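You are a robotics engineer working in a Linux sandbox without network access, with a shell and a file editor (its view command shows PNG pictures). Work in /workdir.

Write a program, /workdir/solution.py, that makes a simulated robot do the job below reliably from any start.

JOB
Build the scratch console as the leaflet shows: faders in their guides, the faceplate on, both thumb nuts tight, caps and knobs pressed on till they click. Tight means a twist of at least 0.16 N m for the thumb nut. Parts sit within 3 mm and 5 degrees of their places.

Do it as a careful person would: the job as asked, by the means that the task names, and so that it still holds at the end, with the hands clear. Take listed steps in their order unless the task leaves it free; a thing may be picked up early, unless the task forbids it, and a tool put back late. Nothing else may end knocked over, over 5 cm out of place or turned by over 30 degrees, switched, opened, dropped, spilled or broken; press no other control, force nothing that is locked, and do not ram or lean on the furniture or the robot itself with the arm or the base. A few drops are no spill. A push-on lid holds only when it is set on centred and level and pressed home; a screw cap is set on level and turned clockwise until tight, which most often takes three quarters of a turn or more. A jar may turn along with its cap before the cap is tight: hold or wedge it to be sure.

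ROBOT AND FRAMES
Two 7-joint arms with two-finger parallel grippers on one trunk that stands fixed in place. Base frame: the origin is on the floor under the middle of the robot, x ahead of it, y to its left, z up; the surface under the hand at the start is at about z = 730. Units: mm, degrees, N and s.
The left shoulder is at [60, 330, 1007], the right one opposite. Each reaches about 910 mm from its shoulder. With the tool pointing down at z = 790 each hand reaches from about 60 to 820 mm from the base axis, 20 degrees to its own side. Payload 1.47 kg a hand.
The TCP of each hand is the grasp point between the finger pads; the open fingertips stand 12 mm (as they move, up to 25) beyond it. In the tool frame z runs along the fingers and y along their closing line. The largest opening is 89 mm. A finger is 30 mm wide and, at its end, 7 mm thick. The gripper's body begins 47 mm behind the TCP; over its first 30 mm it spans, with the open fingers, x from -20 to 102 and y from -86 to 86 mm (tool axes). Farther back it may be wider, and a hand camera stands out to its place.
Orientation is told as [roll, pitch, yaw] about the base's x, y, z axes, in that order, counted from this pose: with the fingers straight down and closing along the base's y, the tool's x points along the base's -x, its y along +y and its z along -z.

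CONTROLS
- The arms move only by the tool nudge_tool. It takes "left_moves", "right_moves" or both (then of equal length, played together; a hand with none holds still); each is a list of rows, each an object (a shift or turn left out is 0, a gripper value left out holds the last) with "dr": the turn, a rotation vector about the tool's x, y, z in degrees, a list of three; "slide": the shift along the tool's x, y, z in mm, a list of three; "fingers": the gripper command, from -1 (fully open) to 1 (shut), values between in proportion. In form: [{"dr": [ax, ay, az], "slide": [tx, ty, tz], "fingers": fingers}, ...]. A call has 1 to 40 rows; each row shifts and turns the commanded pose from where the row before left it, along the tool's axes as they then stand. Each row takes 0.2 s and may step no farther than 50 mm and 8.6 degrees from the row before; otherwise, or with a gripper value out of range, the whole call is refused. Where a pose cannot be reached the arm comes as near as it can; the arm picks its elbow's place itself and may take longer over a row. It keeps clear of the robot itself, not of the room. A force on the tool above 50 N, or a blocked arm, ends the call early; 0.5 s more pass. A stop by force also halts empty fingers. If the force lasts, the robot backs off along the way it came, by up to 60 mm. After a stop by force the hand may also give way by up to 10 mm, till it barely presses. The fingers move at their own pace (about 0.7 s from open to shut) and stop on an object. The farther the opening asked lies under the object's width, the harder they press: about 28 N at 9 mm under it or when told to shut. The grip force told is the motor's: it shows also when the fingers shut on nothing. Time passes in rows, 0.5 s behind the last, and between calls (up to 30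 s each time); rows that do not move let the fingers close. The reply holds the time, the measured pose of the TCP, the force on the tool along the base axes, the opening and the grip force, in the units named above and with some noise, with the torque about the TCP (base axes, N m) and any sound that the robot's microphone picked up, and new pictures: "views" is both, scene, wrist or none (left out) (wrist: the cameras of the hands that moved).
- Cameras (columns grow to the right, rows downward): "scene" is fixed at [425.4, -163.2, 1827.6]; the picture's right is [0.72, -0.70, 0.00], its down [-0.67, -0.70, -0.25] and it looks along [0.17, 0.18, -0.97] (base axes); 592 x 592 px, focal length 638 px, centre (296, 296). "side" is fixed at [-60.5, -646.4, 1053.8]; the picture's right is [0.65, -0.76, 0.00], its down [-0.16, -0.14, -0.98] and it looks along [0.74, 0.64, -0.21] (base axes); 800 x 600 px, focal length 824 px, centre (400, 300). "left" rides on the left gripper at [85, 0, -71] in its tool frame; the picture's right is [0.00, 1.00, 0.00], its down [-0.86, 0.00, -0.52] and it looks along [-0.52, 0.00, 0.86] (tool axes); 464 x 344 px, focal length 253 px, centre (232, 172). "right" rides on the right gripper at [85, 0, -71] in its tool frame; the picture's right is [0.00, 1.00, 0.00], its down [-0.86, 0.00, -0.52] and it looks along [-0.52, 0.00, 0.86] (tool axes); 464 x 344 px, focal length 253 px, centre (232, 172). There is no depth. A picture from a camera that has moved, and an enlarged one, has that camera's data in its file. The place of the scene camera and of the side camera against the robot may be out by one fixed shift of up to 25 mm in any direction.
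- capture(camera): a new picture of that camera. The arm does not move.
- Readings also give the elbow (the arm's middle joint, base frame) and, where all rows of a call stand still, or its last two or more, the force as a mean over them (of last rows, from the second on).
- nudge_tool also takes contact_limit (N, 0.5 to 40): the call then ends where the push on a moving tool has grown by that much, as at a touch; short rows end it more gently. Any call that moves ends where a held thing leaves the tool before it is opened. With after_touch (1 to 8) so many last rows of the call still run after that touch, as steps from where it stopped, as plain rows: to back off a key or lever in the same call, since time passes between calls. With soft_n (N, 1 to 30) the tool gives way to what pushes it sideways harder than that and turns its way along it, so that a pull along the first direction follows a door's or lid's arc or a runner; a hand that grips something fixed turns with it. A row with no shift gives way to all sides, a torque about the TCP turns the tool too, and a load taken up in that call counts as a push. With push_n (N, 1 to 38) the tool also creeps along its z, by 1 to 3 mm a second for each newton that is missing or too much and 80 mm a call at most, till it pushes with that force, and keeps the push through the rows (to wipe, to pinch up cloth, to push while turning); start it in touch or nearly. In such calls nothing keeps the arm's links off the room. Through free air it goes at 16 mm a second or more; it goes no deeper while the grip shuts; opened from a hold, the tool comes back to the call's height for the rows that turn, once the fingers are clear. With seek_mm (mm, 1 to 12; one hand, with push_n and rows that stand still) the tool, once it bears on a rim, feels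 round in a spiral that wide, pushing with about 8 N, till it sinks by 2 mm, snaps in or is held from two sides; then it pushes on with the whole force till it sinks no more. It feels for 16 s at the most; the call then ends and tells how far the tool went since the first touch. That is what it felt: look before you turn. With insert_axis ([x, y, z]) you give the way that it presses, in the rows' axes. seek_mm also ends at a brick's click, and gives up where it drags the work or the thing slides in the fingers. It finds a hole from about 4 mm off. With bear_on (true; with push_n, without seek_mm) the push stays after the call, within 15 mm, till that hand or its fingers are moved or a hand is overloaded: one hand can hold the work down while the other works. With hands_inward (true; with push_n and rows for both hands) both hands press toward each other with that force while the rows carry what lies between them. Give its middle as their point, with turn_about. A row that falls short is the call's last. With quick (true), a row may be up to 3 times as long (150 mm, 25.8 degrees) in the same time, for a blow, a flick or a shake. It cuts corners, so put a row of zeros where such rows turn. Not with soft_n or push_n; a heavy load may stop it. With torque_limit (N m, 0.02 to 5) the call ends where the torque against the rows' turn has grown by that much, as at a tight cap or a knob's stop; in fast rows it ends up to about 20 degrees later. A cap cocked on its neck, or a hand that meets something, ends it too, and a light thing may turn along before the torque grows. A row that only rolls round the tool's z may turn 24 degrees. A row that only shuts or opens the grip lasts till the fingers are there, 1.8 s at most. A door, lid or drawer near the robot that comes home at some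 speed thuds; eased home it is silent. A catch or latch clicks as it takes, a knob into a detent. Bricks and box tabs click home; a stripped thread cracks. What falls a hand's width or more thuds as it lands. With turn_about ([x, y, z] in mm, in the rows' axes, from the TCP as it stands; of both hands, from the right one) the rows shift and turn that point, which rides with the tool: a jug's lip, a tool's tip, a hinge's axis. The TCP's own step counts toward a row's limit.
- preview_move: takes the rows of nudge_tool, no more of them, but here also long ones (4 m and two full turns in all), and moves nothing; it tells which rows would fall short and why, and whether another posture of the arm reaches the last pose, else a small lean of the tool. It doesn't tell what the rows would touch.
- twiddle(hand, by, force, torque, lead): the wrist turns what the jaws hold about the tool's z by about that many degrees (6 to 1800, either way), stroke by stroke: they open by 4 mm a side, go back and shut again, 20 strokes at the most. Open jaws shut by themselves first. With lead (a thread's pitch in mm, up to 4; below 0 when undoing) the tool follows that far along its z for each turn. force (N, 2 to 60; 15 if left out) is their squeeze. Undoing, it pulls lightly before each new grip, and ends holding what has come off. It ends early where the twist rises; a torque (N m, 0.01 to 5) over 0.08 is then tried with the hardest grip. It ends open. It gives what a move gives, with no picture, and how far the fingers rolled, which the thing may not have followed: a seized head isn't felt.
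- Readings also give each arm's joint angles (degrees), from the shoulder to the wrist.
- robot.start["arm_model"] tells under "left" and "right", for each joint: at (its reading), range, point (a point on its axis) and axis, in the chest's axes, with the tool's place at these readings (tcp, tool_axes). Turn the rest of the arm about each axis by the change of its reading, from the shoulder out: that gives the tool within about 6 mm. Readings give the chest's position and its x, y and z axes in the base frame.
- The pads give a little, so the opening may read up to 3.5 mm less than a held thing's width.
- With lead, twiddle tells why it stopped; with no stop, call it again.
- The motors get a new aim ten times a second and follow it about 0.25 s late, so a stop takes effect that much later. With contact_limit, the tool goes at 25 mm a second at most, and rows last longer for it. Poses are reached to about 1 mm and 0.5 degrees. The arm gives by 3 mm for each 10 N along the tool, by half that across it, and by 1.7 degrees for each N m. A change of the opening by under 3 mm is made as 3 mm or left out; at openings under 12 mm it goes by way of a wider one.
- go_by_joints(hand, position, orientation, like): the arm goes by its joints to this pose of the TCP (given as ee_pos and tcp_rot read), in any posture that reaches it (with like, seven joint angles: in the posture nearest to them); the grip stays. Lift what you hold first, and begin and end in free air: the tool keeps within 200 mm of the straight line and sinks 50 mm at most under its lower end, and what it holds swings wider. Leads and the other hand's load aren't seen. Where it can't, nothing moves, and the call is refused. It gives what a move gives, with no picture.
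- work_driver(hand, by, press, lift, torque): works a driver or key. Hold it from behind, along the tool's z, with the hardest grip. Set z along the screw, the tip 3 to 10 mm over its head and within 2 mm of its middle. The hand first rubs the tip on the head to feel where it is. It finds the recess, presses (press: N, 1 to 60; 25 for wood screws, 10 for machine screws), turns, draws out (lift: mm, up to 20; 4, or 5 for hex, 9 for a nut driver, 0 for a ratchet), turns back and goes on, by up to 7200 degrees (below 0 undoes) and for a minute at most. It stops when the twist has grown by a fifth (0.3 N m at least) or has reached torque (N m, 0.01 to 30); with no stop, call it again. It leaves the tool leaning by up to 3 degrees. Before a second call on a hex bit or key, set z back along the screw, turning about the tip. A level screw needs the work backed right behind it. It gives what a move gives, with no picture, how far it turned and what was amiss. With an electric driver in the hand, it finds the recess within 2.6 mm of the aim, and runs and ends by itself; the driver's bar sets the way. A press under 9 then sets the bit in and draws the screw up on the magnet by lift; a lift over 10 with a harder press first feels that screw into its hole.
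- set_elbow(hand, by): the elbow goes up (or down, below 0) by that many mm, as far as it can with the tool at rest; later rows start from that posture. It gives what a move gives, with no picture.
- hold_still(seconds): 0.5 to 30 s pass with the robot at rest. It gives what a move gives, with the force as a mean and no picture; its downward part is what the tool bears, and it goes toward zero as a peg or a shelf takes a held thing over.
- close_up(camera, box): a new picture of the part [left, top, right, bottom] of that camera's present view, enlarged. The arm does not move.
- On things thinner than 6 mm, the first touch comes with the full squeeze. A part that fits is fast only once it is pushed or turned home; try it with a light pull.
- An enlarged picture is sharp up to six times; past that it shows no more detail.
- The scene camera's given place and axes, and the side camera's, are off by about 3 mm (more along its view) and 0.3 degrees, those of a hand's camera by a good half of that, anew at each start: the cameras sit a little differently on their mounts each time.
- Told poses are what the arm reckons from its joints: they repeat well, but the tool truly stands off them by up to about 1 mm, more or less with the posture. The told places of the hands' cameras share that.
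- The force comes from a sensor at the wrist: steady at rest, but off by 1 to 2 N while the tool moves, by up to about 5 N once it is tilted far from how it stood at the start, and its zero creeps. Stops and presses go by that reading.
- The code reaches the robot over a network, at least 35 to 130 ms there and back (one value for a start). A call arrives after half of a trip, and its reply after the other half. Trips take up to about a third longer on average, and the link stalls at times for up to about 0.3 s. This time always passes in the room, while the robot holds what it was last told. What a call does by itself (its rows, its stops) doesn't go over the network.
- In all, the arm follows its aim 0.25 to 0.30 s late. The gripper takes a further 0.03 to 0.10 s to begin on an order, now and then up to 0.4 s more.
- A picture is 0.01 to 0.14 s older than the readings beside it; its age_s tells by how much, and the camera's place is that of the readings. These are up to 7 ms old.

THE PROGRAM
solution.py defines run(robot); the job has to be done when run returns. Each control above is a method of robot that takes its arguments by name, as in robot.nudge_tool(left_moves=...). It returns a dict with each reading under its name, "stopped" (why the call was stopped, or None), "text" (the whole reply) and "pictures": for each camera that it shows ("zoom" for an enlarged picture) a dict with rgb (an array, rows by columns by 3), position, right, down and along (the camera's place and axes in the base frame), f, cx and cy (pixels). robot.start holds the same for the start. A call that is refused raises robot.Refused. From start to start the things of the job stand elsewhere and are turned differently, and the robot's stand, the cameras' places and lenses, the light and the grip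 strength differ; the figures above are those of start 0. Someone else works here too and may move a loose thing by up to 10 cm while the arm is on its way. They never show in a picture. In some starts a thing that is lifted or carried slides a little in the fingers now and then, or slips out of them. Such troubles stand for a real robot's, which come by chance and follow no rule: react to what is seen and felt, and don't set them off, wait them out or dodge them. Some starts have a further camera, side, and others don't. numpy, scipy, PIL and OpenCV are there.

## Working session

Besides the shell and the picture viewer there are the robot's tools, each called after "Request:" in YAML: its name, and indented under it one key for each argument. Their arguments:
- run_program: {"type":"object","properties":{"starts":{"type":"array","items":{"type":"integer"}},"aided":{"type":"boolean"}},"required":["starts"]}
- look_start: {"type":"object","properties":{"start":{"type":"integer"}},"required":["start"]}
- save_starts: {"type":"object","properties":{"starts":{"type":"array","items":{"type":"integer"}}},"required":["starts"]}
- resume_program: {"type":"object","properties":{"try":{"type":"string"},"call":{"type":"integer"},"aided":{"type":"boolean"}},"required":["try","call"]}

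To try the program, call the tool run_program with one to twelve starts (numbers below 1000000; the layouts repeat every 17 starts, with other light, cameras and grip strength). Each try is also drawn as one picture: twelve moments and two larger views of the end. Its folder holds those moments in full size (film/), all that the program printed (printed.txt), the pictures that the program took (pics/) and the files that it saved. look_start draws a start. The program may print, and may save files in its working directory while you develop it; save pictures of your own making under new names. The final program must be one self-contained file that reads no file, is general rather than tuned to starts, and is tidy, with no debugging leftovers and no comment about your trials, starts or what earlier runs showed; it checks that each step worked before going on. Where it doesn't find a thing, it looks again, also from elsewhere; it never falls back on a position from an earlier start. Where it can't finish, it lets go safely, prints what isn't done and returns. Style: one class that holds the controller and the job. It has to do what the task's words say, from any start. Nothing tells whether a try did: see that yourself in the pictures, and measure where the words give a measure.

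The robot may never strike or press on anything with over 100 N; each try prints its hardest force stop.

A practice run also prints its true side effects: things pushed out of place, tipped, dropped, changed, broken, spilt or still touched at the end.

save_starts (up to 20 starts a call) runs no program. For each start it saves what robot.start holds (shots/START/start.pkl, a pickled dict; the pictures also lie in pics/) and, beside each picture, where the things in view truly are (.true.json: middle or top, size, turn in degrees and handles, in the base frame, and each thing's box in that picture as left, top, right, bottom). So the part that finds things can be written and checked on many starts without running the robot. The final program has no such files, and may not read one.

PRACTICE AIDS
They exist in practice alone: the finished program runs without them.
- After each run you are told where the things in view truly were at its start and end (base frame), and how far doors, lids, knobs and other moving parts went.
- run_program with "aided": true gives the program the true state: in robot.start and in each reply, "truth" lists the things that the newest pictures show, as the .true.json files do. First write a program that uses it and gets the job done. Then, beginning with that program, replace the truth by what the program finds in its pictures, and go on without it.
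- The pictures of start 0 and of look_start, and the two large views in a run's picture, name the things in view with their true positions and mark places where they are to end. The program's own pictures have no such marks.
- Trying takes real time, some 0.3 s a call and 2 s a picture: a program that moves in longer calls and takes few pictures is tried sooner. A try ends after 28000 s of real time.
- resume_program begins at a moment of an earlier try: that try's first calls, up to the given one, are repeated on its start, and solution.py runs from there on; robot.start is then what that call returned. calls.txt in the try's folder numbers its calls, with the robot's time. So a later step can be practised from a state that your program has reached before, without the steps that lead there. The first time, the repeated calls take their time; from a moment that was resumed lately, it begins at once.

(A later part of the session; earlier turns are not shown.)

```bash
cd /workdir && cat src/c_console.py | sed -n 420,800p
```

```text
                        if clearance(spot[None], [(part.T, SHAPES[part.kind])]) > 8]

    def forget(self, part):
        self.parts = [p for p in self.parts if p is not part]

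    def known(self, kind):
        return [part for part in self.parts if part.kind == kind]

    def missing(self, kind):
        needed = sum(step.kind == kind for step in STEPS[len(self.done):])
        return len(self.known(kind)) + bool(self.held and self.held.kind == kind) < needed

    def plate_on(self):
        return any(step.kind == 'faceplate' for step in self.done)

    def footing(self):
        return raised(self.console, TABLE - self.console[2, 3])

    def fit_console(self, view):
        """Corrects the console's pose from a view; tells whether it is about where it was."""
        view.screens += [(p.T, SHAPES[p.kind]) for p in self.parts]
        fit = fit_pose([view], self.pieces, self.footing(), (10, 10, 0.5, 0, 0, 5),
                       np.geomspace(7, 0.7 * grain(view, self.console), 6))
        if fit.merit > 20:
            self.console = fit.T
        return fit.merit > 20

    def find_console(self):
        """Looks for the console where it was last, then all over the table."""
        spots = [(620, 0), (600, -250), (500, 150), (420, -100)]
        for spot in ([] if self.console is None else [self.console[:2, 3]]) + spots:
            view = self.look_down(*spot)
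            if view is None:
                continue
            board = largest(opened(is_board(tones(view) - self.wood[self.hand]), 3))
            centre, radius = np.r_[spot, TABLE], 150
            if board.sum() > 4000:
                centre = on_level(view, np.argwhere(board).mean(0)[::-1], TABLE + BOARD)
                centre[2], radius = TABLE, 90
            fit = locate(view, self.pieces, RESTS['chassis'], centre, radius)[0]
            if fit.share > 0.55 and fit.merit > 80:
                self.console = fit.T
                return
        raise RuntimeError('the chassis was not found')

    def calibrate(self):
        """Finds how the camera sits on the hand, from views of the console from several sides."""
        views = self.views_round(self.console[:3, 3] + (0, 0, RIM))
        if len(views) < 2:
            raise RuntimeError('the console could not be seen from two sides')
        T, seat = refine(views, self.pieces, self.footing(), (10, 10, 0.3, 0, 0, 5),
                         np.geomspace(8, 0.7, 8), mount=(3, 3, 3, 0.4, 0.4, 0.4))
        if support(views, self.pieces, T)[0] < 0.55:
            self.find_console()
            raise RuntimeError('the console is not where it was')
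        self.console, self.mount[self.hand] = T, self.mount[self.hand] @ seat
        self.calibrated.add(self.hand)

    def survey(self):
        """Maps the table, the leaflet, the console and the loose parts."""
        for self.hand in ('left', 'right'):
            self.swing(self.parking())
        self.find_console()
        self.home, views = self.console, []
        for hand, spot in (('left', (580, 340)), ('right', (430, 30)), ('right', (740, 30)),
                           ('right', (740, -340)), ('right', (430, -340))):
            self.use(hand)
            view = self.look_down(*spot)
            if view:
                self.notice(view)
                views.append(view)
        self.table, self.room = map_room(views, self.obstacles(), self.console[0, 3] + 130)

    def study(self, kind, views, spots, levels):
        """Seeks a part that may lie tilted near the spots, in views from several sides."""
        if len(views) < 2:
            return
        pieces, rests, guesses = SHAPES[kind], RESTS[kind] + leaning_poses(kind), []

        def plausible(T, witnesses):
            return self.outside_console(apply(T, pieces[0].centre)) and len(witnesses) / 2 <= sum(
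                has_colours_of(kind, view, self.wood[self.hand], T) for view in witnesses)

        for spot, level, view in itertools.product(spots, levels, map(self.screen, views)):
            point = np.r_[spot[:2], TABLE + level]
            if in_picture(view, project(view, point), -30):
                guesses += [(fit, view) for fit in locate(view, pieces, rests, point, 55)[:3]]
        guesses.sort(key=lambda guess: -guess[0].merit)
        likely = (fit.T for fit, view in guesses
                  if plausible(fit.T, [view]) and plausible(fit.T, views))
        enough = 3 * np.linalg.norm(pieces[0].half)
        fits = [fit for fit in fit_tilted(views, pieces, list(itertools.islice(likely, 30)))
                if fit.share > 0.6 and fit.merit > enough and plausible(fit.T, views)]
        if fits:
            self.enter(SimpleNamespace(kind=kind, T=max(fits, key=lambda fit: fit.merit).T))

    def searches(self, kind):
        """Looks for a kind of part in one way after another, pausing after each."""
        here = self.tool()[:2, 3]
        big = kind == 'faceplate'

        def glances(spots):
            for spot in spots:
                view = self.look_down(*spot[:2], 400 if big else 320)
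                if view:
                    self.notice(view)
                yield

        for hand in hands_for(kind):
            self.use(hand)
            self.puzzles, side = [], np.sign(self.shoulder()[1])
            spots = itertools.product((380, 590, 790), side * np.array([420, 170, -80]))
            yield from glances(sorted([here, *spots], key=lambda spot: np.linalg.norm(spot - here)))
            yield from glances(self.puzzles[:8])
            tiles = apply(self.console, list(itertools.product((0, -85, 85), (0, -65, 65), [RIM])))
            levels = (DECK, SHAFT_TOP) if big or self.plate_on() else (BOARD, GUIDE, RIM)
            self.study(kind, self.views_round(tiles[0]), tiles, levels)
            yield
            for spot in self.puzzles[:5]:
                self.study(kind, self.views_round(spot, 1000 if big else 150), [spot],
                           (15, 38) if big else (0, 8))
                yield
            for corner in tiles[[4, 5, 7, 8]]:
                self.study(kind, self.views_round(corner), tiles, levels)
                yield

    def find(self, kind):
        """The nearest loose part of a kind; if any is missing, that is looked for first."""
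        if self.missing(kind):
            for _ in self.searches(kind):
                if not self.missing(kind):
                    break
        if not self.known(kind):
            raise RuntimeError(f'no {kind} was found')
        self.use(hands_for(kind)[0])
        return min(self.known(kind), key=lambda part: self.polar(middle(part))[0]
                   - 1000 * (underside(part) > TABLE + 20))

    def inspect(self, part):
        """Looks closely at a part; tells whether it lies about as the map had it."""
        self.notice(self.view())
        if not any(p is part for p in self.parts):
            return False
        before, view = middle(part), self.view_of(part.kind, part.T)
        found = recognise(view, self.wood[self.hand], [part.kind],
                          np.r_[before[:2], underside(part)], 15)
        kept = fit_level(view, SHAPES[part.kind], part.T, 4)
        if found:
            moved = pose(*(middle(found) - before)[:2]) @ part.T
            kept = max(kept, fit_level(view, SHAPES[part.kind], moved, 1.2), key=lambda f: f.merit)
        settled = part.sure and not shows_end(view, part.T) and kept.share > 0.8
        if settled or kept.share > 0.6 and (not found or found.merit < 1.05 * kept.merit + 4):
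            found = kept
        if not found:
            self.forget(part)
            self.bumps.append(self.tool())
            return False
        same = found.T[:3, 2] @ part.T[:3, 2] > 0.98
        part.T, part.sure = found.T, part.sure and same or shows_end(view, found.T)
        return found is kept and np.linalg.norm(middle(part) - before) < 6

    # ---- planning grasps

    def closing_lines(self, T, handle, skews):
        """The headings from which a handle can be gripped, each with the width across it."""
        if handle.corner == handle.half[0] and abs(T[2, 2]) > 0.8:
            azimuth = self.polar(T[:3, 3])[1]
            return [(azimuth + twist, 2 * handle.corner) for twist in range(-120, 121, 20)]
        if handle.corner == handle.half[0]:
            T = T @ pose(yaw=bearing(T[2]))
        lines = [bearing(axis) + skew for axis in T[:3, :3].T if abs(axis[2]) < 0.5
                 for skew in skews]
        widths = [2 * abs(unit(line) @ T[:3, :3]) @ handle.half for line in lines]
        return [(line + side, width) for line, width in zip(lines, widths) if width < 80
                for side in (90, -90)]

    def grasps(self, part, leans, heights, allowed=None, skews=(0,)):
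        """The grasps of a part that are in reach and have room, the soundest first.

        `heights` are those of the fingers' lowest corner over the part's underside, `skews` the
        angles between the fingers and its faces. With a part that lies tilted the hand tilts too.
        """
        tilt = inv(levelling(part.kind, part.T, middle(part)))
        T, options = inv(tilt) @ part.T, []
        floor = apply(T, SKINS[part.kind])[:, 2].min()
        for handle in HANDLES[part.kind]:
            centre = apply(T, handle.centre)
            flat = np.maximum(handle.half - (handle.corner, handle.corner, 0), 2)
            spots = apply(T, handle.centre + flat * np.array(
                list(itertools.product(np.linspace(-0.9, 0.9, 7), repeat=3))))
            lines = self.closing_lines(T, handle, skews)
            for (heading, width), lean, height, shift in itertools.product(
                    lines, leans, heights, (0, 3, 7, 11, -3, -7, -11)):
                end = centre + shift * unit(heading)
                end[2] = floor + height + 15 * abs(np.sin(np.radians(lean)))
                tool = tool_pose(end, heading, lean) @ pose(z=-fingertip(width))
                x, _, z = ((spots - end) @ tool[:3, :3]).T
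                contact = np.mean((abs(x) < 15) & (z < 0) & (z > -35)) * max(np.ptp(x) / 30, 1)
                if contact > 0.22 and (bumped := self.bumped(tilt @ tool)) < 2:
                    cost = (abs(lean) / 40 + abs(self.twist(tool)) / 150 + abs(shift) / 15
                            - contact + (width < 8) + (width > 70) / 2 + bumped)
                    options.append((cost, (round(heading), lean), SimpleNamespace(
                        tool=tilt @ tool, up=tilt[:3, 2], width=width, hold=inv(tool) @ T)))
        reached = {}
        for _, way, grasp in sorted(options, key=lambda option: option[0]):
            if not reached.get(way, True) or allowed and not allowed(grasp):
                continue
            reached[way] = reached.get(way) or (self.reaches(grasp.tool)
                                                and self.reaches(pose(*50 * grasp.up) @ grasp.tool))
            for spare in (14, 8) if reached[way] else ():
                grasp.opening = min(grasp.width + spare, FULL_OPENING)
                if (self.room_for(grasp.tool, grasp.opening, part) >= MARGIN + (spare > 8)
                        and fits_between_fingers(part, grasp)):
                    yield grasp
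                    break

    def placing(self, step, hold):
        """The part's pose in the console that leaves the hand most room, or None."""
        period = RESTS[step.kind][0][1] or 15
        best, best_score = None, -np.inf
        for yaw in range(0, 360, period):
            place = step.place @ pose(yaw=yaw)
            tool = self.console @ place @ inv(hold)
            if abs(self.twist(tool)) < 160:
                room = self.room_for(tool, 2 * HANDLES[step.kind][0].half[1] + 8)
                score = min(room, 4.0) - abs(self.twist(tool)) / 60
                if room > 0 and score > best_score and self.reaches(tool):
                    best, best_score = place, score
        return best

    def fitting_grasp(self, part, step):
        """A grasp from straight above with which an upright part can be put in its place."""
        handle = HANDLES[part.kind][0]
        heights = (12.8, 15.0) if part.kind.endswith('fader') else (5.5,)

        def allowed(grasp):
            centred = abs(apply(grasp.hold, handle.centre)[0]) < (8 if handle.half[0] > 30 else 1)
            return (centred and abs(grasp.width - 2 * handle.half[1]) < 0.5
                    and (part.kind != 'faceplate' or self.placing(step, grasp.hold) is not None))

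        return next(self.grasps(part, [0], heights, allowed), None) if upright(part) else None

    def righting_grasp(self, part):
        """A steeply leaning grasp; leaning back by a right angle then stands the part up."""
        def allowed(grasp):
            before, after = (tool_pose((0, 0, 0), 0, lean) @ grasp.hold for lean in (60, -30))
            return after[2, 2] > before[2, 2] + 0.5

        return None if upright(part) else next(self.grasps(part, [60], (1.5, 4), allowed), None)

    def free_spots(self, part, avoid):
        """Spots on the table with room for a part, the handiest for fitting it first."""
        size, hand = np.linalg.norm(SHAPES[part.kind][0].half[:2]), hands_for(part.kind)[0]
        spots = [np.array([x, y, TABLE]) for x in range(280, 800, 25) for y in range(-600, 620, 25)]
        spots = [s for s in spots if 380 < self.polar(s, hand)[0] < 620 and self.polar(s)[0] < 680
                 and (s[1] - self.console[1, 3]) * np.sign(self.shoulder(hand)[1]) > -100
                 and self.on_table(s, size + 70)]
        unknown = [(pose(*spot[:2], TABLE), [disc('block', 0, 0, 25, 0, 20)])
                   for spot in self.puzzles + [bump[:3, 3] for bump in self.bumps]]
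        things = self.obstacles(part)[1:] + unknown + list(avoid)
        rooms = [clearance(s[None] + (0, 0, 10), things, size + 100) - size for s in spots]
        costs = [np.linalg.norm(s - middle(part)) / 4 + abs(self.polar(s, hand)[0] - 520) / 4 - room
                 for s, room in zip(spots, rooms)]
        return [spots[i] for i in np.argsort(costs) if rooms[i] > 20]

    def setting_down(self, part, hold, tool, width, avoid=()):
        """The tool's pose that sets a held part on a free spot, leaning as `tool` does, or None.

        It is turned so that the next grasp there, to stand it up or to fit it, has room.
        """
        tool = levelling(part.kind, tool @ hold, tool[:3, 3]) @ tool
        rest = set_on_level(part.kind, pose(*-(tool @ hold)[:3, 3]) @ tool @ hold)
        drop = TABLE + GRAZE + 0.3 - apply(pose(z=TABLE) @ rest @ inv(hold),
                                           gripper_skin(round(width)))[:, 2].min()
        fallback = None
        for spot in self.free_spots(part, avoid)[:60:3]:
            azimuth = self.polar(spot)[1]
            twists = sorted(range(-120, 121, 30), key=lambda t: abs(t - self.twist(tool)))
            for twist in twists:
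                T = pose(*spot, azimuth + twist - heading_of(tool)) @ rest
                goal = raised(T, max(drop, 0)) @ inv(hold)
                if (self.room_for(goal, min(width + 14, FULL_OPENING), part) < MARGIN
                        or not self.reaches(goal) or not self.reaches(raised(goal, 60))):
                    continue
                fallback = goal if fallback is None else fallback
                if self.has_next_grasp(part, T):
                    return goal
        return fallback

    def has_next_grasp(self, part, T):
        before, part.T = part.T, T
        if upright(part):
            above = tool_pose(middle(part) + (0, 0, 20), bearing(T[:3, 0]))
            handy = self.room_for(above, 60, part) > 4
        else:
            handy = self.righting_grasp(part) is not None
        part.T = before
        return handy

    def moving_plan(self, part, avoid=()):
        """A grasp and a place to set the part down: stood up if it can be, else just handier."""
        righting = self.righting_grasp(part) if part.sure or not lying(part) else None
        plain = (grasp for skews in ((0,), (-25, 25)) for grasp in self.grasps(
            part, (0, 15, 30, 45, -15, -30), (2.0, 6.0, 12.8, 26.0), skews=skews))
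        for grasp in itertools.chain([righting] if righting else [], itertools.islice(plain, 4)):
            tool = grasp.tool @ turn(y=-90) if grasp is righting else grasp.tool
            goal = self.setting_down(part, grasp.hold, tool, grasp.width, avoid)
            if goal is not None:
                return grasp, goal
        return None

    # ---- handling parts

    def pick(self, part, grasp):
        """Grips a part; tells False, with nothing touched, if it does not lie as planned for."""
        self.grip(grasp.opening)
        self.travel(pose(*50 * grasp.up) @ grasp.tool)
        before, eye = part.T, (self.tool() @ self.mount[self.hand])[:3, 3]
        unseen = hidden(middle(part)[None] + (0, 0, 6), eye, [(self.console, self.pieces)], 2.0)[0]
        if not unseen and not self.inspect(part):
            return False
        if is_round(part.kind):
            part.T = part.T @ pose(yaw=bearing(before[:3, 0] @ part.T[:3, :3]))
        goal = part.T @ inv(grasp.hold)
        if self.room_for(goal, grasp.opening, part) < MARGIN - 1.5:
            return False
        self.lower(pose(*8 * grasp.up) @ goal)
        self.lower(goal, 3, 2.5)
        self.grip(0)
        x, _, z = (inv(self.tool()) @ part.T - grasp.hold)[:3, 3]
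        part.hold, part.width = pose(x, 0, z) @ grasp.hold, grasp.width
        self.forget(part)
        self.held = part
        self.check_grip()
        return True

    def lift(self):
        if self.feel(raised(self.tool(), 15), 5, 11):
            kind = self.held.kind
            self.release(self.read('opening') + 8)
            raise RuntimeError(f'the {kind} is stuck')

    def gripping(self):
        width = self.held.width
        return max(width - 4, 1) < self.read('opening') < width + 3

    def check_grip(self):
        if not self.gripping():
            raise RuntimeError(f'the {self.held.kind} is not between the fingers')

    def check_hold(self):
        """Sees how the held part sits in the fingers; tells whether that is about as gripped."""
        self.check_grip()
        part, tool, pieces = self.held, self.tool(), SHAPES[self.held.kind]
        centre = apply(part.hold, HANDLES[part.kind][0].centre)
        view = self.view(apply(tool, centre), 2.4 * np.linalg.norm(pieces[0].half) + 25)
        view.screens.pop()
        best = None
        for slide, tip in ((0, 0), (4, 0), (0, 12), (0, -12), (8, 0), (4, 25), (4, -25)):
            T = tool @ pose(*centre + (0, 0, slide)) @ turn(y=tip) @ pose(*-centre) @ part.hold
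            for play in (0.5, 6):
                fit = fit_pose([view], pieces, T, (1, 0.2, 3, 0.2, play, 0.3),
                               (3, 2, 1.2, 0.8, 0.6, 0.5), tool[:3, :3])
                best = fit if best is None or fit.share > best.share + 0.06 else best
        before = part.hold
        if best.share > 0.6:
            part.hold = inv(tool) @ best.T
        return (best.share > (0.6 if part.kind == 'faceplate' else 0.72)
                and distance(before, part.hold) < 6.5 and angle_between(before, part.hold) < 8)

    def put_down(self, goal):
        part = self.held
        self.travel(raised(goal, 30))
        self.check_hold()
        part.T = goal @ part.hold
        self.lower(raised(goal, 5 + max(TABLE - underside(part), 0)), 5, 3)
        self.feel(goal, 2, 3)
        self.release(min(part.width + 14, FULL_OPENING))
        part.T = self.tool() @ part.hold
        part.T = levelling(part.kind, part.T, middle(part)) @ part.T
        part.T = raised(part.T, TABLE - underside(part))
```

```bash
cd /workdir && cat src/c_console.py | sed -n 800,1180p
```

```text
        part.T = raised(part.T, TABLE - underside(part))
        self.parts.append(part)
        self.rise(50)

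    def let_go(self):
        """Lowers the held part where it is until it bears on something, and leaves it there."""
        if self.held:
            self.feel(raised(self.tool(), TABLE - self.tool()[2, 3]))
            self.release(self.read('opening') + 8)
            self.rise(50)

    def release(self, opening):
        self.held = None
        self.grip(opening)

    def move_aside(self, part, avoid=()):
        """Sets a part down where it is handier; if it is hemmed in, a neighbour goes first."""
        near = [p for p in self.parts if p is not part and gap_between(part, p) < 45]
        busy = self.hand
        for thing, self.hand in itertools.product([part] + near, hands_for(part.kind)):
            plan = self.moving_plan(thing, avoid)
            if plan:
                break
        hand, self.hand = self.hand, busy
        if not plan:
            return self.make_room(part)
        grasp, goal = plan
        self.use(hand)
        if self.pick(thing, grasp):
            self.lift()
            self.put_down(goal @ grasp.hold @ inv(thing.hold))

    def fetch(self, step):
        """Takes the part for a step from straight above, first standing it up if need be."""
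        for _ in range(12):
            part = self.find(step.kind)
            grasp = self.fitting_grasp(part, step)
            if grasp:
                if self.pick(part, grasp):
                    return self.lift()
                continue
            ends = [side * 95 * part.T[:3, 2] + (0, 0, 150) for side in (1, -1)]
            if lying(part) and not part.sure and self.aim(middle(part), ends):
                self.inspect(part)
            else:
                self.move_aside(part)
        raise RuntimeError(f'the {step.kind} could not be taken')

    # ---- moving the console

    def strain(self, console):
        """How far the places in a console lie outside the reach of the hand that fills them."""
        radii = [self.polar(apply(console, step.place[:3, 3]), hands_for(step.kind)[0])[0]
                 for step in STEPS[len(self.done):]]
        return max(max(radii) - REACH, 330 - min(radii), 0)

    def lane(self, shift):
        """The space that the console sweeps when it slides, short of its trailing edge."""
        way = shift @ self.console[:3, :3] / 2
        x, y, _ = way + 8 * np.sign(way.round())
        half_x, half_y, _ = (125, 100, 0) + abs(way) - 8 * abs(np.sign(way.round()))
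        return self.console, [piece('block', x, y, half_x, half_y, 3, SHAFT_TOP)]

    def in_lane(self, shift):
        return [part for part in self.parts
                if clearance(apply(part.T, SKINS[part.kind]), [self.lane(shift)]) < 12]

    def shifts(self):
        """The slides along its own axes that keep the console on the table and off the leaflet."""
        for side, length in itertools.product(range(0, 360, 90), range(20, 261, 15)):
            shift = length * unit(bearing(self.console[:3, 0]) + side)
            goal = pose(*shift) @ self.console
            corners = apply(goal, list(itertools.product((-125, 125), (-100, 100), [0])))
            if (all(self.on_table(corner, 20) for corner in corners)
                    and clearance(apply(goal, SKINS['chassis']), self.room[1:]) > 20):
                yield shift

    def bring_within_reach(self):
        """Draws the console nearer, with its lane cleared first, till all places can be reached."""
        def cost(shift):
            return (10 * self.strain(pose(*shift) @ self.console) + np.linalg.norm(shift)
                    + sum(900 if p.kind == 'faceplate' else 100 for p in self.in_lane(shift)))

        for _ in range(10):
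            if self.strain(self.console) < 8:
                return
            shift = min(self.shifts(), key=cost)
            in_lane = self.in_lane(shift)
            if in_lane:
                self.move_aside(in_lane[0], [self.lane(shift)])
            else:
                self.haul(shift)
        raise RuntimeError('the console could not be brought within reach')

    def make_room(self, part):
        """Slides the console away from a part that cannot be gripped beside it."""
        def gap(shift):
            return clearance(middle(part)[None], [(pose(*shift) @ self.console, self.pieces)], 110)

        def cost(shift):
            return self.strain(pose(*shift) @ self.console) + np.linalg.norm(shift) / 4 - gap(shift)

        shifts = [shift for shift in self.shifts()
                  if gap(shift) > gap(0 * shift) + 30 and not self.in_lane(shift)]
        if not shifts:
            self.forget(part)
            raise RuntimeError(f'the {part.kind} cannot be gripped where it lies')
        self.haul(min(shifts, key=cost))

    def haul(self, shift):
        """Slides the console by its leading wall or, with the faceplate on, by the meter."""
        side = round(bearing(shift @ self.console[:3, :3]) / 90) * 90
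        if self.plate_on():
            point, width = np.array([0, 0, DECK + 4]), 30 if side % 180 else 68
        else:
            point, width = unit(side) * (123.5, 98.5, 0) + (0, 0, GUIDE), 3
        holds = [tool_pose(point + (0, 0, fingertip(width)), side + more) for more in (90, -90)]
        options = [(hand, hold) for hand in ('right', 'left') for hold in holds
                   if all(self.reaches(pose(*way) @ self.console @ hold, hand)
                          for way in ((0, 0, 50), shift, shift + (0, 0, 50)))]
        if not options:
            raise RuntimeError('the console is out of reach')
        hand, hold = options[0]
        self.use(hand)
        self.grip(width + 14)
        self.travel(raised(self.console @ hold, 50))
        view = self.view()
        if not self.fit_console(view):
            return self.find_console()
        self.notice(view)
        if self.in_lane(shift):
            return
        self.lower(self.console @ hold)
        self.grip(0)
        start = self.tool()
        if abs(self.read('opening') - width) < 4:
            self.drag(shift)
        self.console = pose(*(self.tool() - start)[:2, 3]) @ self.console
        self.grip(width + 14)
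        self.rise(50)
        if not self.fit_console(self.view()):
            self.find_console()

    def drag(self, shift):
        """Draws what the fingers hold along the table without bearing down on it."""
        aim, rest = self.tool(), np.array(self.read('ft_force'))
        goal = aim[:3, 3] + shift
        for _ in range(50):
            way, push = (goal - self.tool()[:3, 3])[:2], self.read('ft_force') - rest
            if np.linalg.norm(way) < 4 or np.linalg.norm(push) > 33:
                break
            ahead = pose(*way * min(1, 8 / np.linalg.norm(way)), 0.3 * push[2]) @ aim
            self.follow([ahead], aim)
            aim = ahead
        self.follow([self.tool()], aim)

    def put_console_back(self):
        self.parts = []
        for _ in range(3):
            shift = (self.home - self.console)[:3, 3] * (1, 1, 0)
            if np.linalg.norm(shift) < 25:
                return
            self.haul(shift)
        raise RuntimeError('the console did not slide')

    # ---- fitting parts

    def height(self, step):
        """How far the held part stands above its seat."""
        return (self.tool() @ self.held.hold - self.console @ step.place)[2, 3]

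    def present(self, step):
        """Brings the held part to just above its place, checking on both when it is near."""
        place = self.placing(step, self.held.hold)
        if place is None:
            raise RuntimeError(f'the place of the {step.kind} is out of reach')

        def above(height):
            return raised(self.console @ place, height) @ inv(self.held.hold)

        self.begun, self.heard = True, ''
        self.travel(above(SHAFT_TOP + 28 - place[2, 3]))
        if step.kind != 'faceplate' and not self.fit_console(self.view()):
            self.find_console()
            raise RuntimeError('the console was moved')
        if not self.check_hold():
            raise RuntimeError(f'the {step.kind} slid in the fingers')
        self.lower(above(step.travel + 10))
        self.lower(above(step.travel + 3), 3, 2)
        self.feel(above(-1), 1.5, 3)

    def enter_place(self, step):
        """Feels the held part into its guide, or onto its stud, lever or shaft."""
        entered = step.travel - 0.8 if step.kind == 'thumb nut' else 5.0 if self.plate_on() else 2.0
        for slack in (0, 0.5, 1):
            self.check_grip()
            if self.height(step) > entered + slack:
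                self.nudge([{}] * 10, push_n=8, seek_mm=4)
        self.check_grip()
        if self.height(step) > entered + 1.5:
            raise RuntimeError(f'the {step.kind} did not go in')
        self.give_way()

    def clicked(self):
        return 'snap' in self.heard or 'click' in self.heard

    def press(self, force):
        """Pushes down up to a force or a click, giving way sideways, then takes the load off."""
        aim, rest = self.tool(), np.array(self.read('ft_force'))
        for _ in range(20):
            push = self.read('ft_force') - rest
            if push[2] > force or self.plate_on() and self.clicked():
                break
            goal = pose(*0.35 * push[:2], -2.0) @ aim
            self.follow([goal], aim)
            aim = goal
        self.follow([self.tool()], aim)

    def press_with_fingertips(self, step):
        top = self.console @ step.place @ pose(z=SKINS[step.kind][:, 2].max())
        goal = tool_pose(top[:3, 3] + (0, 0, fingertip(0)), heading_of(self.tool()))
        self.grip(0)
        self.travel(raised(goal, 20))
        if self.feel(raised(goal, -2), 2):
            self.press(34)
        self.rise(20)
        self.grip(36)
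        self.rise(15)

    def tighten(self):
        self.held = None
        for _ in range(4):
            stopped = self.command('twiddle', hand=self.hand, by=1080, force=15, torque=0.22,
                                   lead=1)['stopped']
            if stopped and 'torque asked for' in stopped:
                return
            if stopped:
                break
        raise RuntimeError('the thumb nut did not come tight')

    def sitting(self, step, heights):
        """The part that is seen at about one of these heights in a step's place, or None.

        It is looked for from where the hand is, if that is near, and then from two sides.
        """
        place = self.console @ step.place
        for side in (None, 0, 180):
            if side is None:
                if distance(self.tool(), place) > 110:
                    continue
            elif not self.aim(place[:3, 3], [90 * unit(side + more) + (0, 0, 170)
                                             for more in (-60, -20, 20, 60)]):
                continue
            view = self.view_of(step.kind, place)
            fit = max((fit_pose([view], SHAPES[step.kind], raised(place, height),
                                (0.7, 0.7, 3, 2, 2, 2), (3, 2, 1.2, 0.8, 0.6))
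                       for height in heights), key=lambda fit: fit.share)
            if fit.share > 0.65 and has_colours_of(step.kind, view, self.wood[self.hand], fit.T):
                return SimpleNamespace(kind=step.kind, T=fit.T)
        return None

    def resume(self, step):
        """Grips a part again that an earlier attempt has left in its place; tells if it did."""
        self.grip(36)
        part = self.sitting(step, np.linspace(0, step.travel, 4))
        grasp = part and self.fitting_grasp(part, step)
        if not grasp:
            return False
        self.enter(part)
        try:
            return self.pick(part, grasp)
        finally:
            self.forget(part)

    def fit(self, step):
        self.use(hands_for(step.kind)[0])
        if not (self.begun and self.resume(step)):
            self.prepare(step)
            self.fetch(step)
            self.present(step)
        self.enter_place(step)
        opening, clicks = self.held.width + 8, step.kind.endswith(('cap', 'knob'))
        if step.kind == 'thumb nut':
            self.tighten()
        else:
            self.press(0.7 * self.read('finger_force') if clicks else 5)
        self.release(opening)
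        self.rise(45)
        if clicks and not self.clicked():
            self.press_with_fingertips(step)
        if clicks and not self.clicked():
            raise RuntimeError(f'the {step.kind} did not click')
        part, place = self.sitting(step, [0]), self.console @ step.place
        if not part or distance(part.T, place) > 2.8 or angle_between(part.T, place) > 4.5:
            raise RuntimeError(f'the {step.kind} does not sit in its place')
        self.pieces += step.pieces
        self.done.append(step)
        self.begun, self.bumps = False, []

    def prepare(self, step):
        """Sees to it that the console is within reach and the step's hand knows its camera."""
        self.bring_within_reach()
        self.use(hands_for(step.kind)[0])
        if self.hand not in self.calibrated:
            self.calibrate()

    def take_stock(self):
        """Finds every part before anything is moved."""
        if 'right' not in self.calibrated:
            self.calibrate()
        for kind in dict.fromkeys(step.kind for step in STEPS):
            if self.missing(kind):
                self.find(kind)

    # ---- the job

    def recover(self):
        """Frees the hand after a mishap: what it still holds goes back on the table."""
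        if self.held and self.gripping():
            self.lift()
        else:
            self.release(self.read('opening') + 8 * (self.read('finger_force') > 3))
        if self.room_with_load(self.tool()) < 20:
            self.rise(40)
        if self.held:
            part = self.held
            self.check_hold()
            part.T = self.tool() @ part.hold
            goal = self.setting_down(part, part.hold, self.tool(), part.width)
            if goal is None:
                self.let_go()
            else:
                self.put_down(goal)
            view = self.look_down(*self.console[:2, 3], 300)
            if view and not self.fit_console(view):
                self.find_console()
        elif self.bumps and distance(self.tool(), self.bumps[-1]) < 70:
            view = self.look_down(*self.bumps[-1][:2, 3], 250)
            if view:
                self.notice(view)

    def attempt(self, action, *arguments):
        """Runs a step, again after each mishap; gives the last mishap if it never works."""
        trouble = None
        for _ in range(9):
            try:
                if trouble:
                    self.recover()
                action(*arguments)
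                return None
            except (RuntimeError, ValueError, cv2.error, self.robot.Refused) as error:
                trouble = str(error)
        return trouble

    def build(self):
        trouble = self.attempt(self.survey) or self.attempt(self.take_stock)
        for step in STEPS:
            trouble = trouble or self.attempt(self.fit, step)
        if trouble:
            self.attempt(self.recover)
            self.attempt(self.let_go)
            print(f'Stopped: {trouble}. Not fitted:',
                  ', '.join(step.kind for step in STEPS[len(self.done):]))
        elif self.attempt(self.put_console_back):
            print('The console is built, but could not be slid back to where it stood.')
        else:
            print('The console is built.')
        self.attempt(self.travel, self.parking())


def run(robot):
    Console(robot).build()
```

```bash
cd /workdir && cat src/a_model.py
```

```text
"""Builds the scratch console: faders, faceplate, thumb nuts, fader caps and knobs.

Units are mm, degrees and N. A pose is a 4 x 4 matrix. A thing's own frame has its origin in the
middle of its underside, z up, and y along the line on which the fingers usually close.
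"""
import functools
import itertools
from types import SimpleNamespace

import cv2
import numpy as np
from numpy.lib.stride_tricks import sliding_window_view
from numpy.linalg import inv
from scipy.spatial.transform import Rotation

TABLE = 730.0
BOARD, GUIDE, RIM, DECK = 43.2, 54.3, 66.0, 68.0      # heights in the console
LEVER_TOP = SHAFT_TOP = 86.0
STUD_TOP = 76.6
CAP_SEAT, KNOB_SEAT = 72.0, 71.0
FULL_OPENING = 88.8
WRIST = 247.0                   # from the TCP back to the wrist
REACH = 685.0                   # from the shoulder, with the fingers straight down
MARGIN, GRAZE = 3.0, 0.7        # the least room round the hand, and under it on the table
GUIDES = [('channel fader', -8, 55, 0), ('channel fader', -8, -55, 0), ('crossfader', -84, 0, 90)]
STUDS = [(105, -80), (-105, 80)]
SHAFTS = [('filter knob', 78, 48), ('master knob', 78, 0), ('filter knob', 78, -48)]


# ---------------------------------------------------------------------------------------- poses

def wrap(angle, period=360):
    return (angle + period / 2) % period - period / 2


def unit(angle):
    return np.array([np.cos(np.radians(angle)), np.sin(np.radians(angle)), 0.0])


def bearing(vector):
    return np.degrees(np.arctan2(vector[1], vector[0]))


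def pose(x=0.0, y=0.0, z=0.0, yaw=0.0):
    T = np.eye(4)
    T[:3, 0], T[:3, 1], T[:3, 3] = unit(yaw), unit(yaw + 90), (x, y, z)
    return T


def turn(x=0.0, y=0.0, z=0.0):
    T = np.eye(4)
    T[:3, :3] = cv2.Rodrigues(np.radians([x, y, z], dtype=float))[0]
    return T


def turn_vector(T):
    return Rotation.from_matrix(T[:3, :3]).as_rotvec(degrees=True)


def apply(T, points):
    return np.asarray(points, float) @ T[:3, :3].T + T[:3, 3]


def raised(T, by):
    return pose(z=by) @ T


def tool_pose(point, heading, lean=0.0):
    """The tool with its camera toward `heading`; the fingertips swing that way by `lean`."""
    return pose(*point, heading) @ np.diag([1.0, -1, -1, 1]) @ turn(y=lean)


def heading_of(tool):
    return bearing(tool[:3, 1]) + 90


def angle_between(A, B):
    return np.degrees(np.arccos(np.clip(((A[:3, :3] * B[:3, :3]).sum() - 1) / 2, -1, 1)))


def distance(A, B):
    return np.linalg.norm(A[:3, 3] - B[:3, 3])


def arm_chain(model, joints):
    """The tool's pose at these joint angles, each joint's axis and a point on it (chest frame)."""
    T, tool, axes, points = np.eye(4), pose(*model['tcp']), [], []
    tool[:3, :3] = np.transpose(model['tool_axes'])
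    for angle, axis, point in zip(joints - model['at'], model['axis'], model['point']):
        axes.append(T[:3, :3] @ axis)
        points.append(apply(T, point))
        link = turn(*np.multiply(axis, angle))
        link[:3, 3] = point - link[:3, :3] @ point
        T = T @ link
    return T @ tool, np.array(axes), np.array(points)


def solve_arm(model, goal, joints):
    """The joint angles near `joints` that bring the tool to `goal` (chest frame), or None."""
    joints, free = np.array(joints, float), [0, 1, 3, 4, 5, 6]
    for _ in range(20):
        tool, axes, points = arm_chain(model, joints)
        rest = cv2.Rodrigues(goal[:3, :3] @ tool[:3, :3].T)[0].ravel()
        error = np.r_[goal[:3, 3] - tool[:3, 3], 200 * rest]
        if np.linalg.norm(error) < 2:
            return joints
        slopes = np.c_[np.cross(axes, tool[:3, 3] - points), 200 * axes][free]
        change = np.degrees(np.linalg.solve(slopes @ slopes.T + 25 * np.eye(6), slopes @ error))
        joints[free] += change * min(1, 30 / abs(change).max())
    return None


# --------------------------------------------------------------------------------------- shapes

def piece(role, x, y, half_x, half_y, z0, z1, corner=0.0, bevel=0.0):
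    """An upright prism with rounded corners.

    Roles: a 'solid' is seen and is in the way, a 'block' is only in the way, a 'hull' and a
    'hole' are only seen, 'top' and 'bottom' are flat marks that face up or down.
    """
    return SimpleNamespace(role=role, centre=np.array([x, y, (z0 + z1) / 2]), corner=corner,
                           half=np.array([half_x, half_y, (z1 - z0) / 2]), bevel=bevel)


def disc(role, x, y, radius, z0, z1, bevel=0.0):
    return piece(role, x, y, radius, radius, z0, z1, radius, bevel)


def shifted(pieces, x, y, z, yaw=0):
    """The pieces moved within their frame; `yaw` is 0 or 90 and the pieces lie on their axis."""
    order = [1, 0, 2] if yaw else [0, 1, 2]
    return [SimpleNamespace(**{**vars(p), 'centre': p.centre[order] + (x, y, z),
                               'half': p.half[order]}) for p in pieces]


def fader_shape(length, width, slot):
    return [piece('solid', 0, 0, length - 0.3, width - 0.3, 0, 22),
            piece('top', 0, 0, slot, 1.7, 22, 22), piece('solid', 0, 0, 3, 1.25, 22, 42.8)]


def chassis_shape():
    pieces = [piece('hull', 0, 0, 125, 100, 0, RIM), piece('hole', 0, 0, 122, 97, BOARD, RIM),
              piece('block', 0, 0, 125, 100, 0, BOARD)]
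    for side in (-1, 1):
        pieces += [piece('block', side * 123.5, 0, 1.5, 100, 0, RIM),
                   piece('block', 0, side * 98.5, 125, 1.5, 0, RIM)]
    for kind, x, y, yaw in GUIDES:
        length, width = SHAPES[kind][0].half[:2] + 3.6
        pieces += shifted([piece('solid', 0, 0, length, width, BOARD, GUIDE)], x, y, 0, yaw)
    for _, x, y in SHAFTS:
        pieces += [piece('solid', x, y, 6.7, 6.7, BOARD, 64),
                   disc('solid', x, y, 3, 64, SHAFT_TOP, 1)]
    for x, y in STUDS:
        pieces += [disc('block', x, y, 6, BOARD, RIM), disc('solid', x, y, 3, RIM, STUD_TOP, 1)]
    return pieces


def plate_shape():
    pieces = [piece('solid', 0, 0, 125, 100, 0, 2), piece('solid', 0, 0, 34, 15, 2, 20, 1.5, 1.5)]
    for _, x, y, yaw in GUIDES:
        pieces += shifted([piece('hole', 0, 0, 29.3 if yaw else 26.4, 2.75, 0, 2)], x, y, 0, yaw)
    pieces += [disc('hole', x, y, 4.3, 0, 2) for _, x, y in SHAFTS]
    return pieces + [disc('hole', x, y, 3.5, 0, 2) for x, y in STUDS]


def fingertip(opening):
    """How far the fingertips stand beyond the TCP."""
    return np.sqrt(55 ** 2 - (opening / 2 - 9) ** 2) - 29.9


def gripper_shape(opening):
    gap, tip = opening / 2, fingertip(opening)
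    pieces = [piece('block', 0, 0, 28, 53, -85, -45), piece('block', 0, 0, 38, 53, -155, -85),
              piece('block', 0, 0, 48, 48, -300, -155), piece('block', -43, 0, 13, 15, -118, -81),
              piece('block', 93, 0, 18, 13, -98, -65), piece('block', 57, 0, 20, 6, -125, -90)]
    knuckle = 58 + opening / 3
    for side in (-1, 1):
        for inner, outer, half_x, z0, z1 in ((gap, gap + 7, 15, tip - 10, tip),
                                             (gap, gap + 14, 15, tip - 42, tip - 10),
                                             (gap - 8, gap + 30, 14, tip - 56, tip - 42),
                                             (gap - 8, knuckle, 12, tip - 95, tip - 56)):
            pieces.append(piece('block', 0, side * (inner + outer) / 2, half_x,
                                (outer - inner) / 2, z0, z1))
    return pieces


CAP = [piece('solid', 0, 0, 6.1, 11, 0, 19, 1.5, 1.5), piece('top', 0, 0, 0.8, 9.5, 19, 19),
       piece('bottom', 0, 0, 3.4, 1.55, 0, 0)]
KNOB = [disc('solid', 0, 0, 10.4, 0, 17.4), disc('solid', 0, 0, 9, 19.4, 20),
        disc('top', 0, 0, 6.6, 20, 20), disc('bottom', 0, 0, 3.2, 0, 0)]
NUT = [disc('solid', 0, 0, 12.3, 6.8, 16.7), disc('solid', 0, 0, 7.5, 0, 5),
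       disc('block', 0, 0, 10.5, 16.7, 18), disc('top', 0, 0, 11, 18, 18),
       disc('bottom', 0, 0, 4.2, 0, 0), disc('bottom', 0, 0, 3.1, 0, 0)]
SHAPES = {'channel fader': fader_shape(39, 12, 26), 'crossfader': fader_shape(46, 14, 29),
          'channel cap': CAP, 'crossfader cap': CAP, 'filter knob': KNOB, 'master knob': KNOB,
          'thumb nut': NUT, 'faceplate': plate_shape()}
SHAPES['chassis'] = chassis_shape()


def solids(pieces):
    return [p for p in pieces if p.role in ('solid', 'block')]


def outline(p, step):
    """Points round a piece's cross-section, and their outward normals."""
    points, normals = [], []
    core = p.half[:2] - p.corner
    for side in range(4):
        normal, along = unit(90 * side)[:2].round(), unit(90 * side + 90)[:2].round()
        reach, span = abs(normal) @ core, abs(along) @ core
        count = int(np.ceil(2 * span / step))
        for t in (np.arange(count) + 0.5) / max(count, 1) * 2 - 1:
            points.append(normal * (reach + p.corner) + along * span * t)
            normals.append(normal)
        count = int(np.ceil(p.corner * np.pi / 2 / step))
        for angle in (np.arange(count) + 0.5) / max(count, 1) * 90:
            normals.append(unit(90 * side + angle)[:2])
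            points.append(normal * reach + along * span + normals[-1] * p.corner)
    return np.array(points) + p.centre[:2], np.array(normals)


def skin(pieces, step=5.0):
    """Points that cover the surface of the solid pieces."""
    clouds = []
    for p in solids(pieces):
        axes = [np.linspace(-1, 1, min(int(np.ceil(2 * h / step)), 12) + 1) for h in p.half]
        grid = np.stack(np.meshgrid(*axes), -1).reshape(-1, 3)
        grid = grid[abs(grid).max(1) > 0.999] * p.half
        core = np.clip(grid[:, :2], p.corner - p.half[:2], p.half[:2] - p.corner)
        out = grid[:, :2] - core
        grid[:, :2] = core + out * np.minimum(1, p.corner / (np.hypot(*out.T) + 1e-9))[:, None]
        clouds.append(grid + p.centre)
    return np.concatenate(clouds)


@functools.cache
def gripper_skin(opening):
    return skin(gripper_shape(opening))


def clearance(points, things, limit=30.0):
    """The least distance, up to `limit`, from points to things, each given as (pose, pieces)."""
    least = limit
    for T, pieces in things:
        local = ((points - T[:3, 3]) @ T[:3, :3]).T.copy()
        low, high = local.min(1), local.max(1)
        for p in solids(pieces):
            if np.any(p.centre + p.half < low - least) or np.any(p.centre - p.half > high + least):
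                continue
            x, y, z = abs(local - p.centre[:, None]) - (p.half - (p.corner, p.corner, 0))[:, None]
            near = np.maximum(np.maximum(x, y) - p.corner, z) < least
            x, y, z = x[near], y[near], z[near]
            flat = np.hypot(x.clip(0), y.clip(0)) + np.maximum(x, y).clip(None, 0) - p.corner
            gap = np.hypot(flat.clip(0), z.clip(0)) + np.maximum(flat, z).clip(None, 0)
            least = gap.min(initial=least)
    return least


def is_round(kind):
    return kind.endswith(('knob', 'nut'))


def levelling(kind, T, centre):
    """The least turn about `centre` that brings a part at pose T level, as it would rest."""
    if is_round(kind):
        T = T @ pose(yaw=bearing(T[2]))
    up = T[:3, np.argmax(abs(T[2, :3]))]
    axis = np.cross(up * np.sign(up[2]), (0, 0, 1))
    sine = np.linalg.norm(axis) + 1e-12
    return pose(*centre) @ turn(*axis / sine * np.degrees(np.arcsin(sine))) @ pose(*-centre)


def resting_poses(kind):
    """The ways a part can rest on a level surface, with the turn after which each looks alike."""
    if kind in ('faceplate', 'chassis'):
        ways = [(turn(), 360)]
    elif kind.endswith('fader'):
        ways = [(turn(), 180), (turn(x=90), 360)]
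    elif is_round(kind):
        ways = [(turn(), 0), (turn(x=180), 0), (turn(y=90), 360)]
        ways += [(turn(y=53), 360)] if kind == 'thumb nut' else []
    else:
        ways = [(turn(), 180), (turn(x=180), 180), (turn(y=90), 360), (turn(x=90), 360)]
    return [(set_on_level(kind, R), period) for R, period in ways]


def leaning_poses(kind):
    """Typical ways in which a part lies when it has fallen against something."""
    if kind == 'faceplate':
        return [(turn(*22 * unit(side)[:2]), 360) for side in range(0, 360, 90)]
    ways = [turn(x=45), turn(y=150)] if kind.endswith('fader') else [turn(y=45), turn(y=135)]
    return [(set_on_level(kind, R), 360) for R in ways]


def set_on_level(kind, R):
    """A part turned by R, moved so that it rests on z = 0 with its middle over the origin."""
    points = apply(R, SKINS[kind])
    return pose(*-apply(R, SHAPES[kind][0].centre)[:2], -points[:, 2].min()) @ R


def make_step(kind, x, y, yaw, seat, entry):
    """A part's place in the console; it meets its guide, stud or shaft at the height `entry`."""
    return SimpleNamespace(kind=kind, place=pose(x, y, seat, yaw), travel=entry - seat,
                           pieces=shifted(SHAPES[kind], x, y, seat, yaw))


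SKINS = {kind: skin(pieces, 3.0) for kind, pieces in SHAPES.items()}
RESTS = {kind: resting_poses(kind) for kind in SHAPES}
HANDLES = {kind: SHAPES[kind][:1] for kind in SHAPES}
HANDLES.update({kind: solids(SHAPES[kind]) for kind in ('channel fader', 'crossfader')},
               faceplate=SHAPES['faceplate'][1:2])
HANDLES['thumb nut'].append(disc('solid', 0, 0, 7.5, 0, 18))
CAP_FOR = {'channel fader': 'channel cap', 'crossfader': 'crossfader cap'}
STEPS = ([make_step(*guide, BOARD, GUIDE) for guide in GUIDES]
         + [make_step('faceplate', 0, 0, 0, RIM, SHAFT_TOP)]
         + [make_step('thumb nut', x, y, 0, DECK, STUD_TOP) for x, y in STUDS]
         + [make_step(CAP_FOR[kind], *place, CAP_SEAT, LEVER_TOP) for kind, *place in GUIDES]
         + [make_step(*shaft, 0, KNOB_SEAT, SHAFT_TOP) for shaft in SHAFTS])
SMALL_KINDS = [kind for kind in SHAPES if kind not in ('faceplate', 'chassis')]
```

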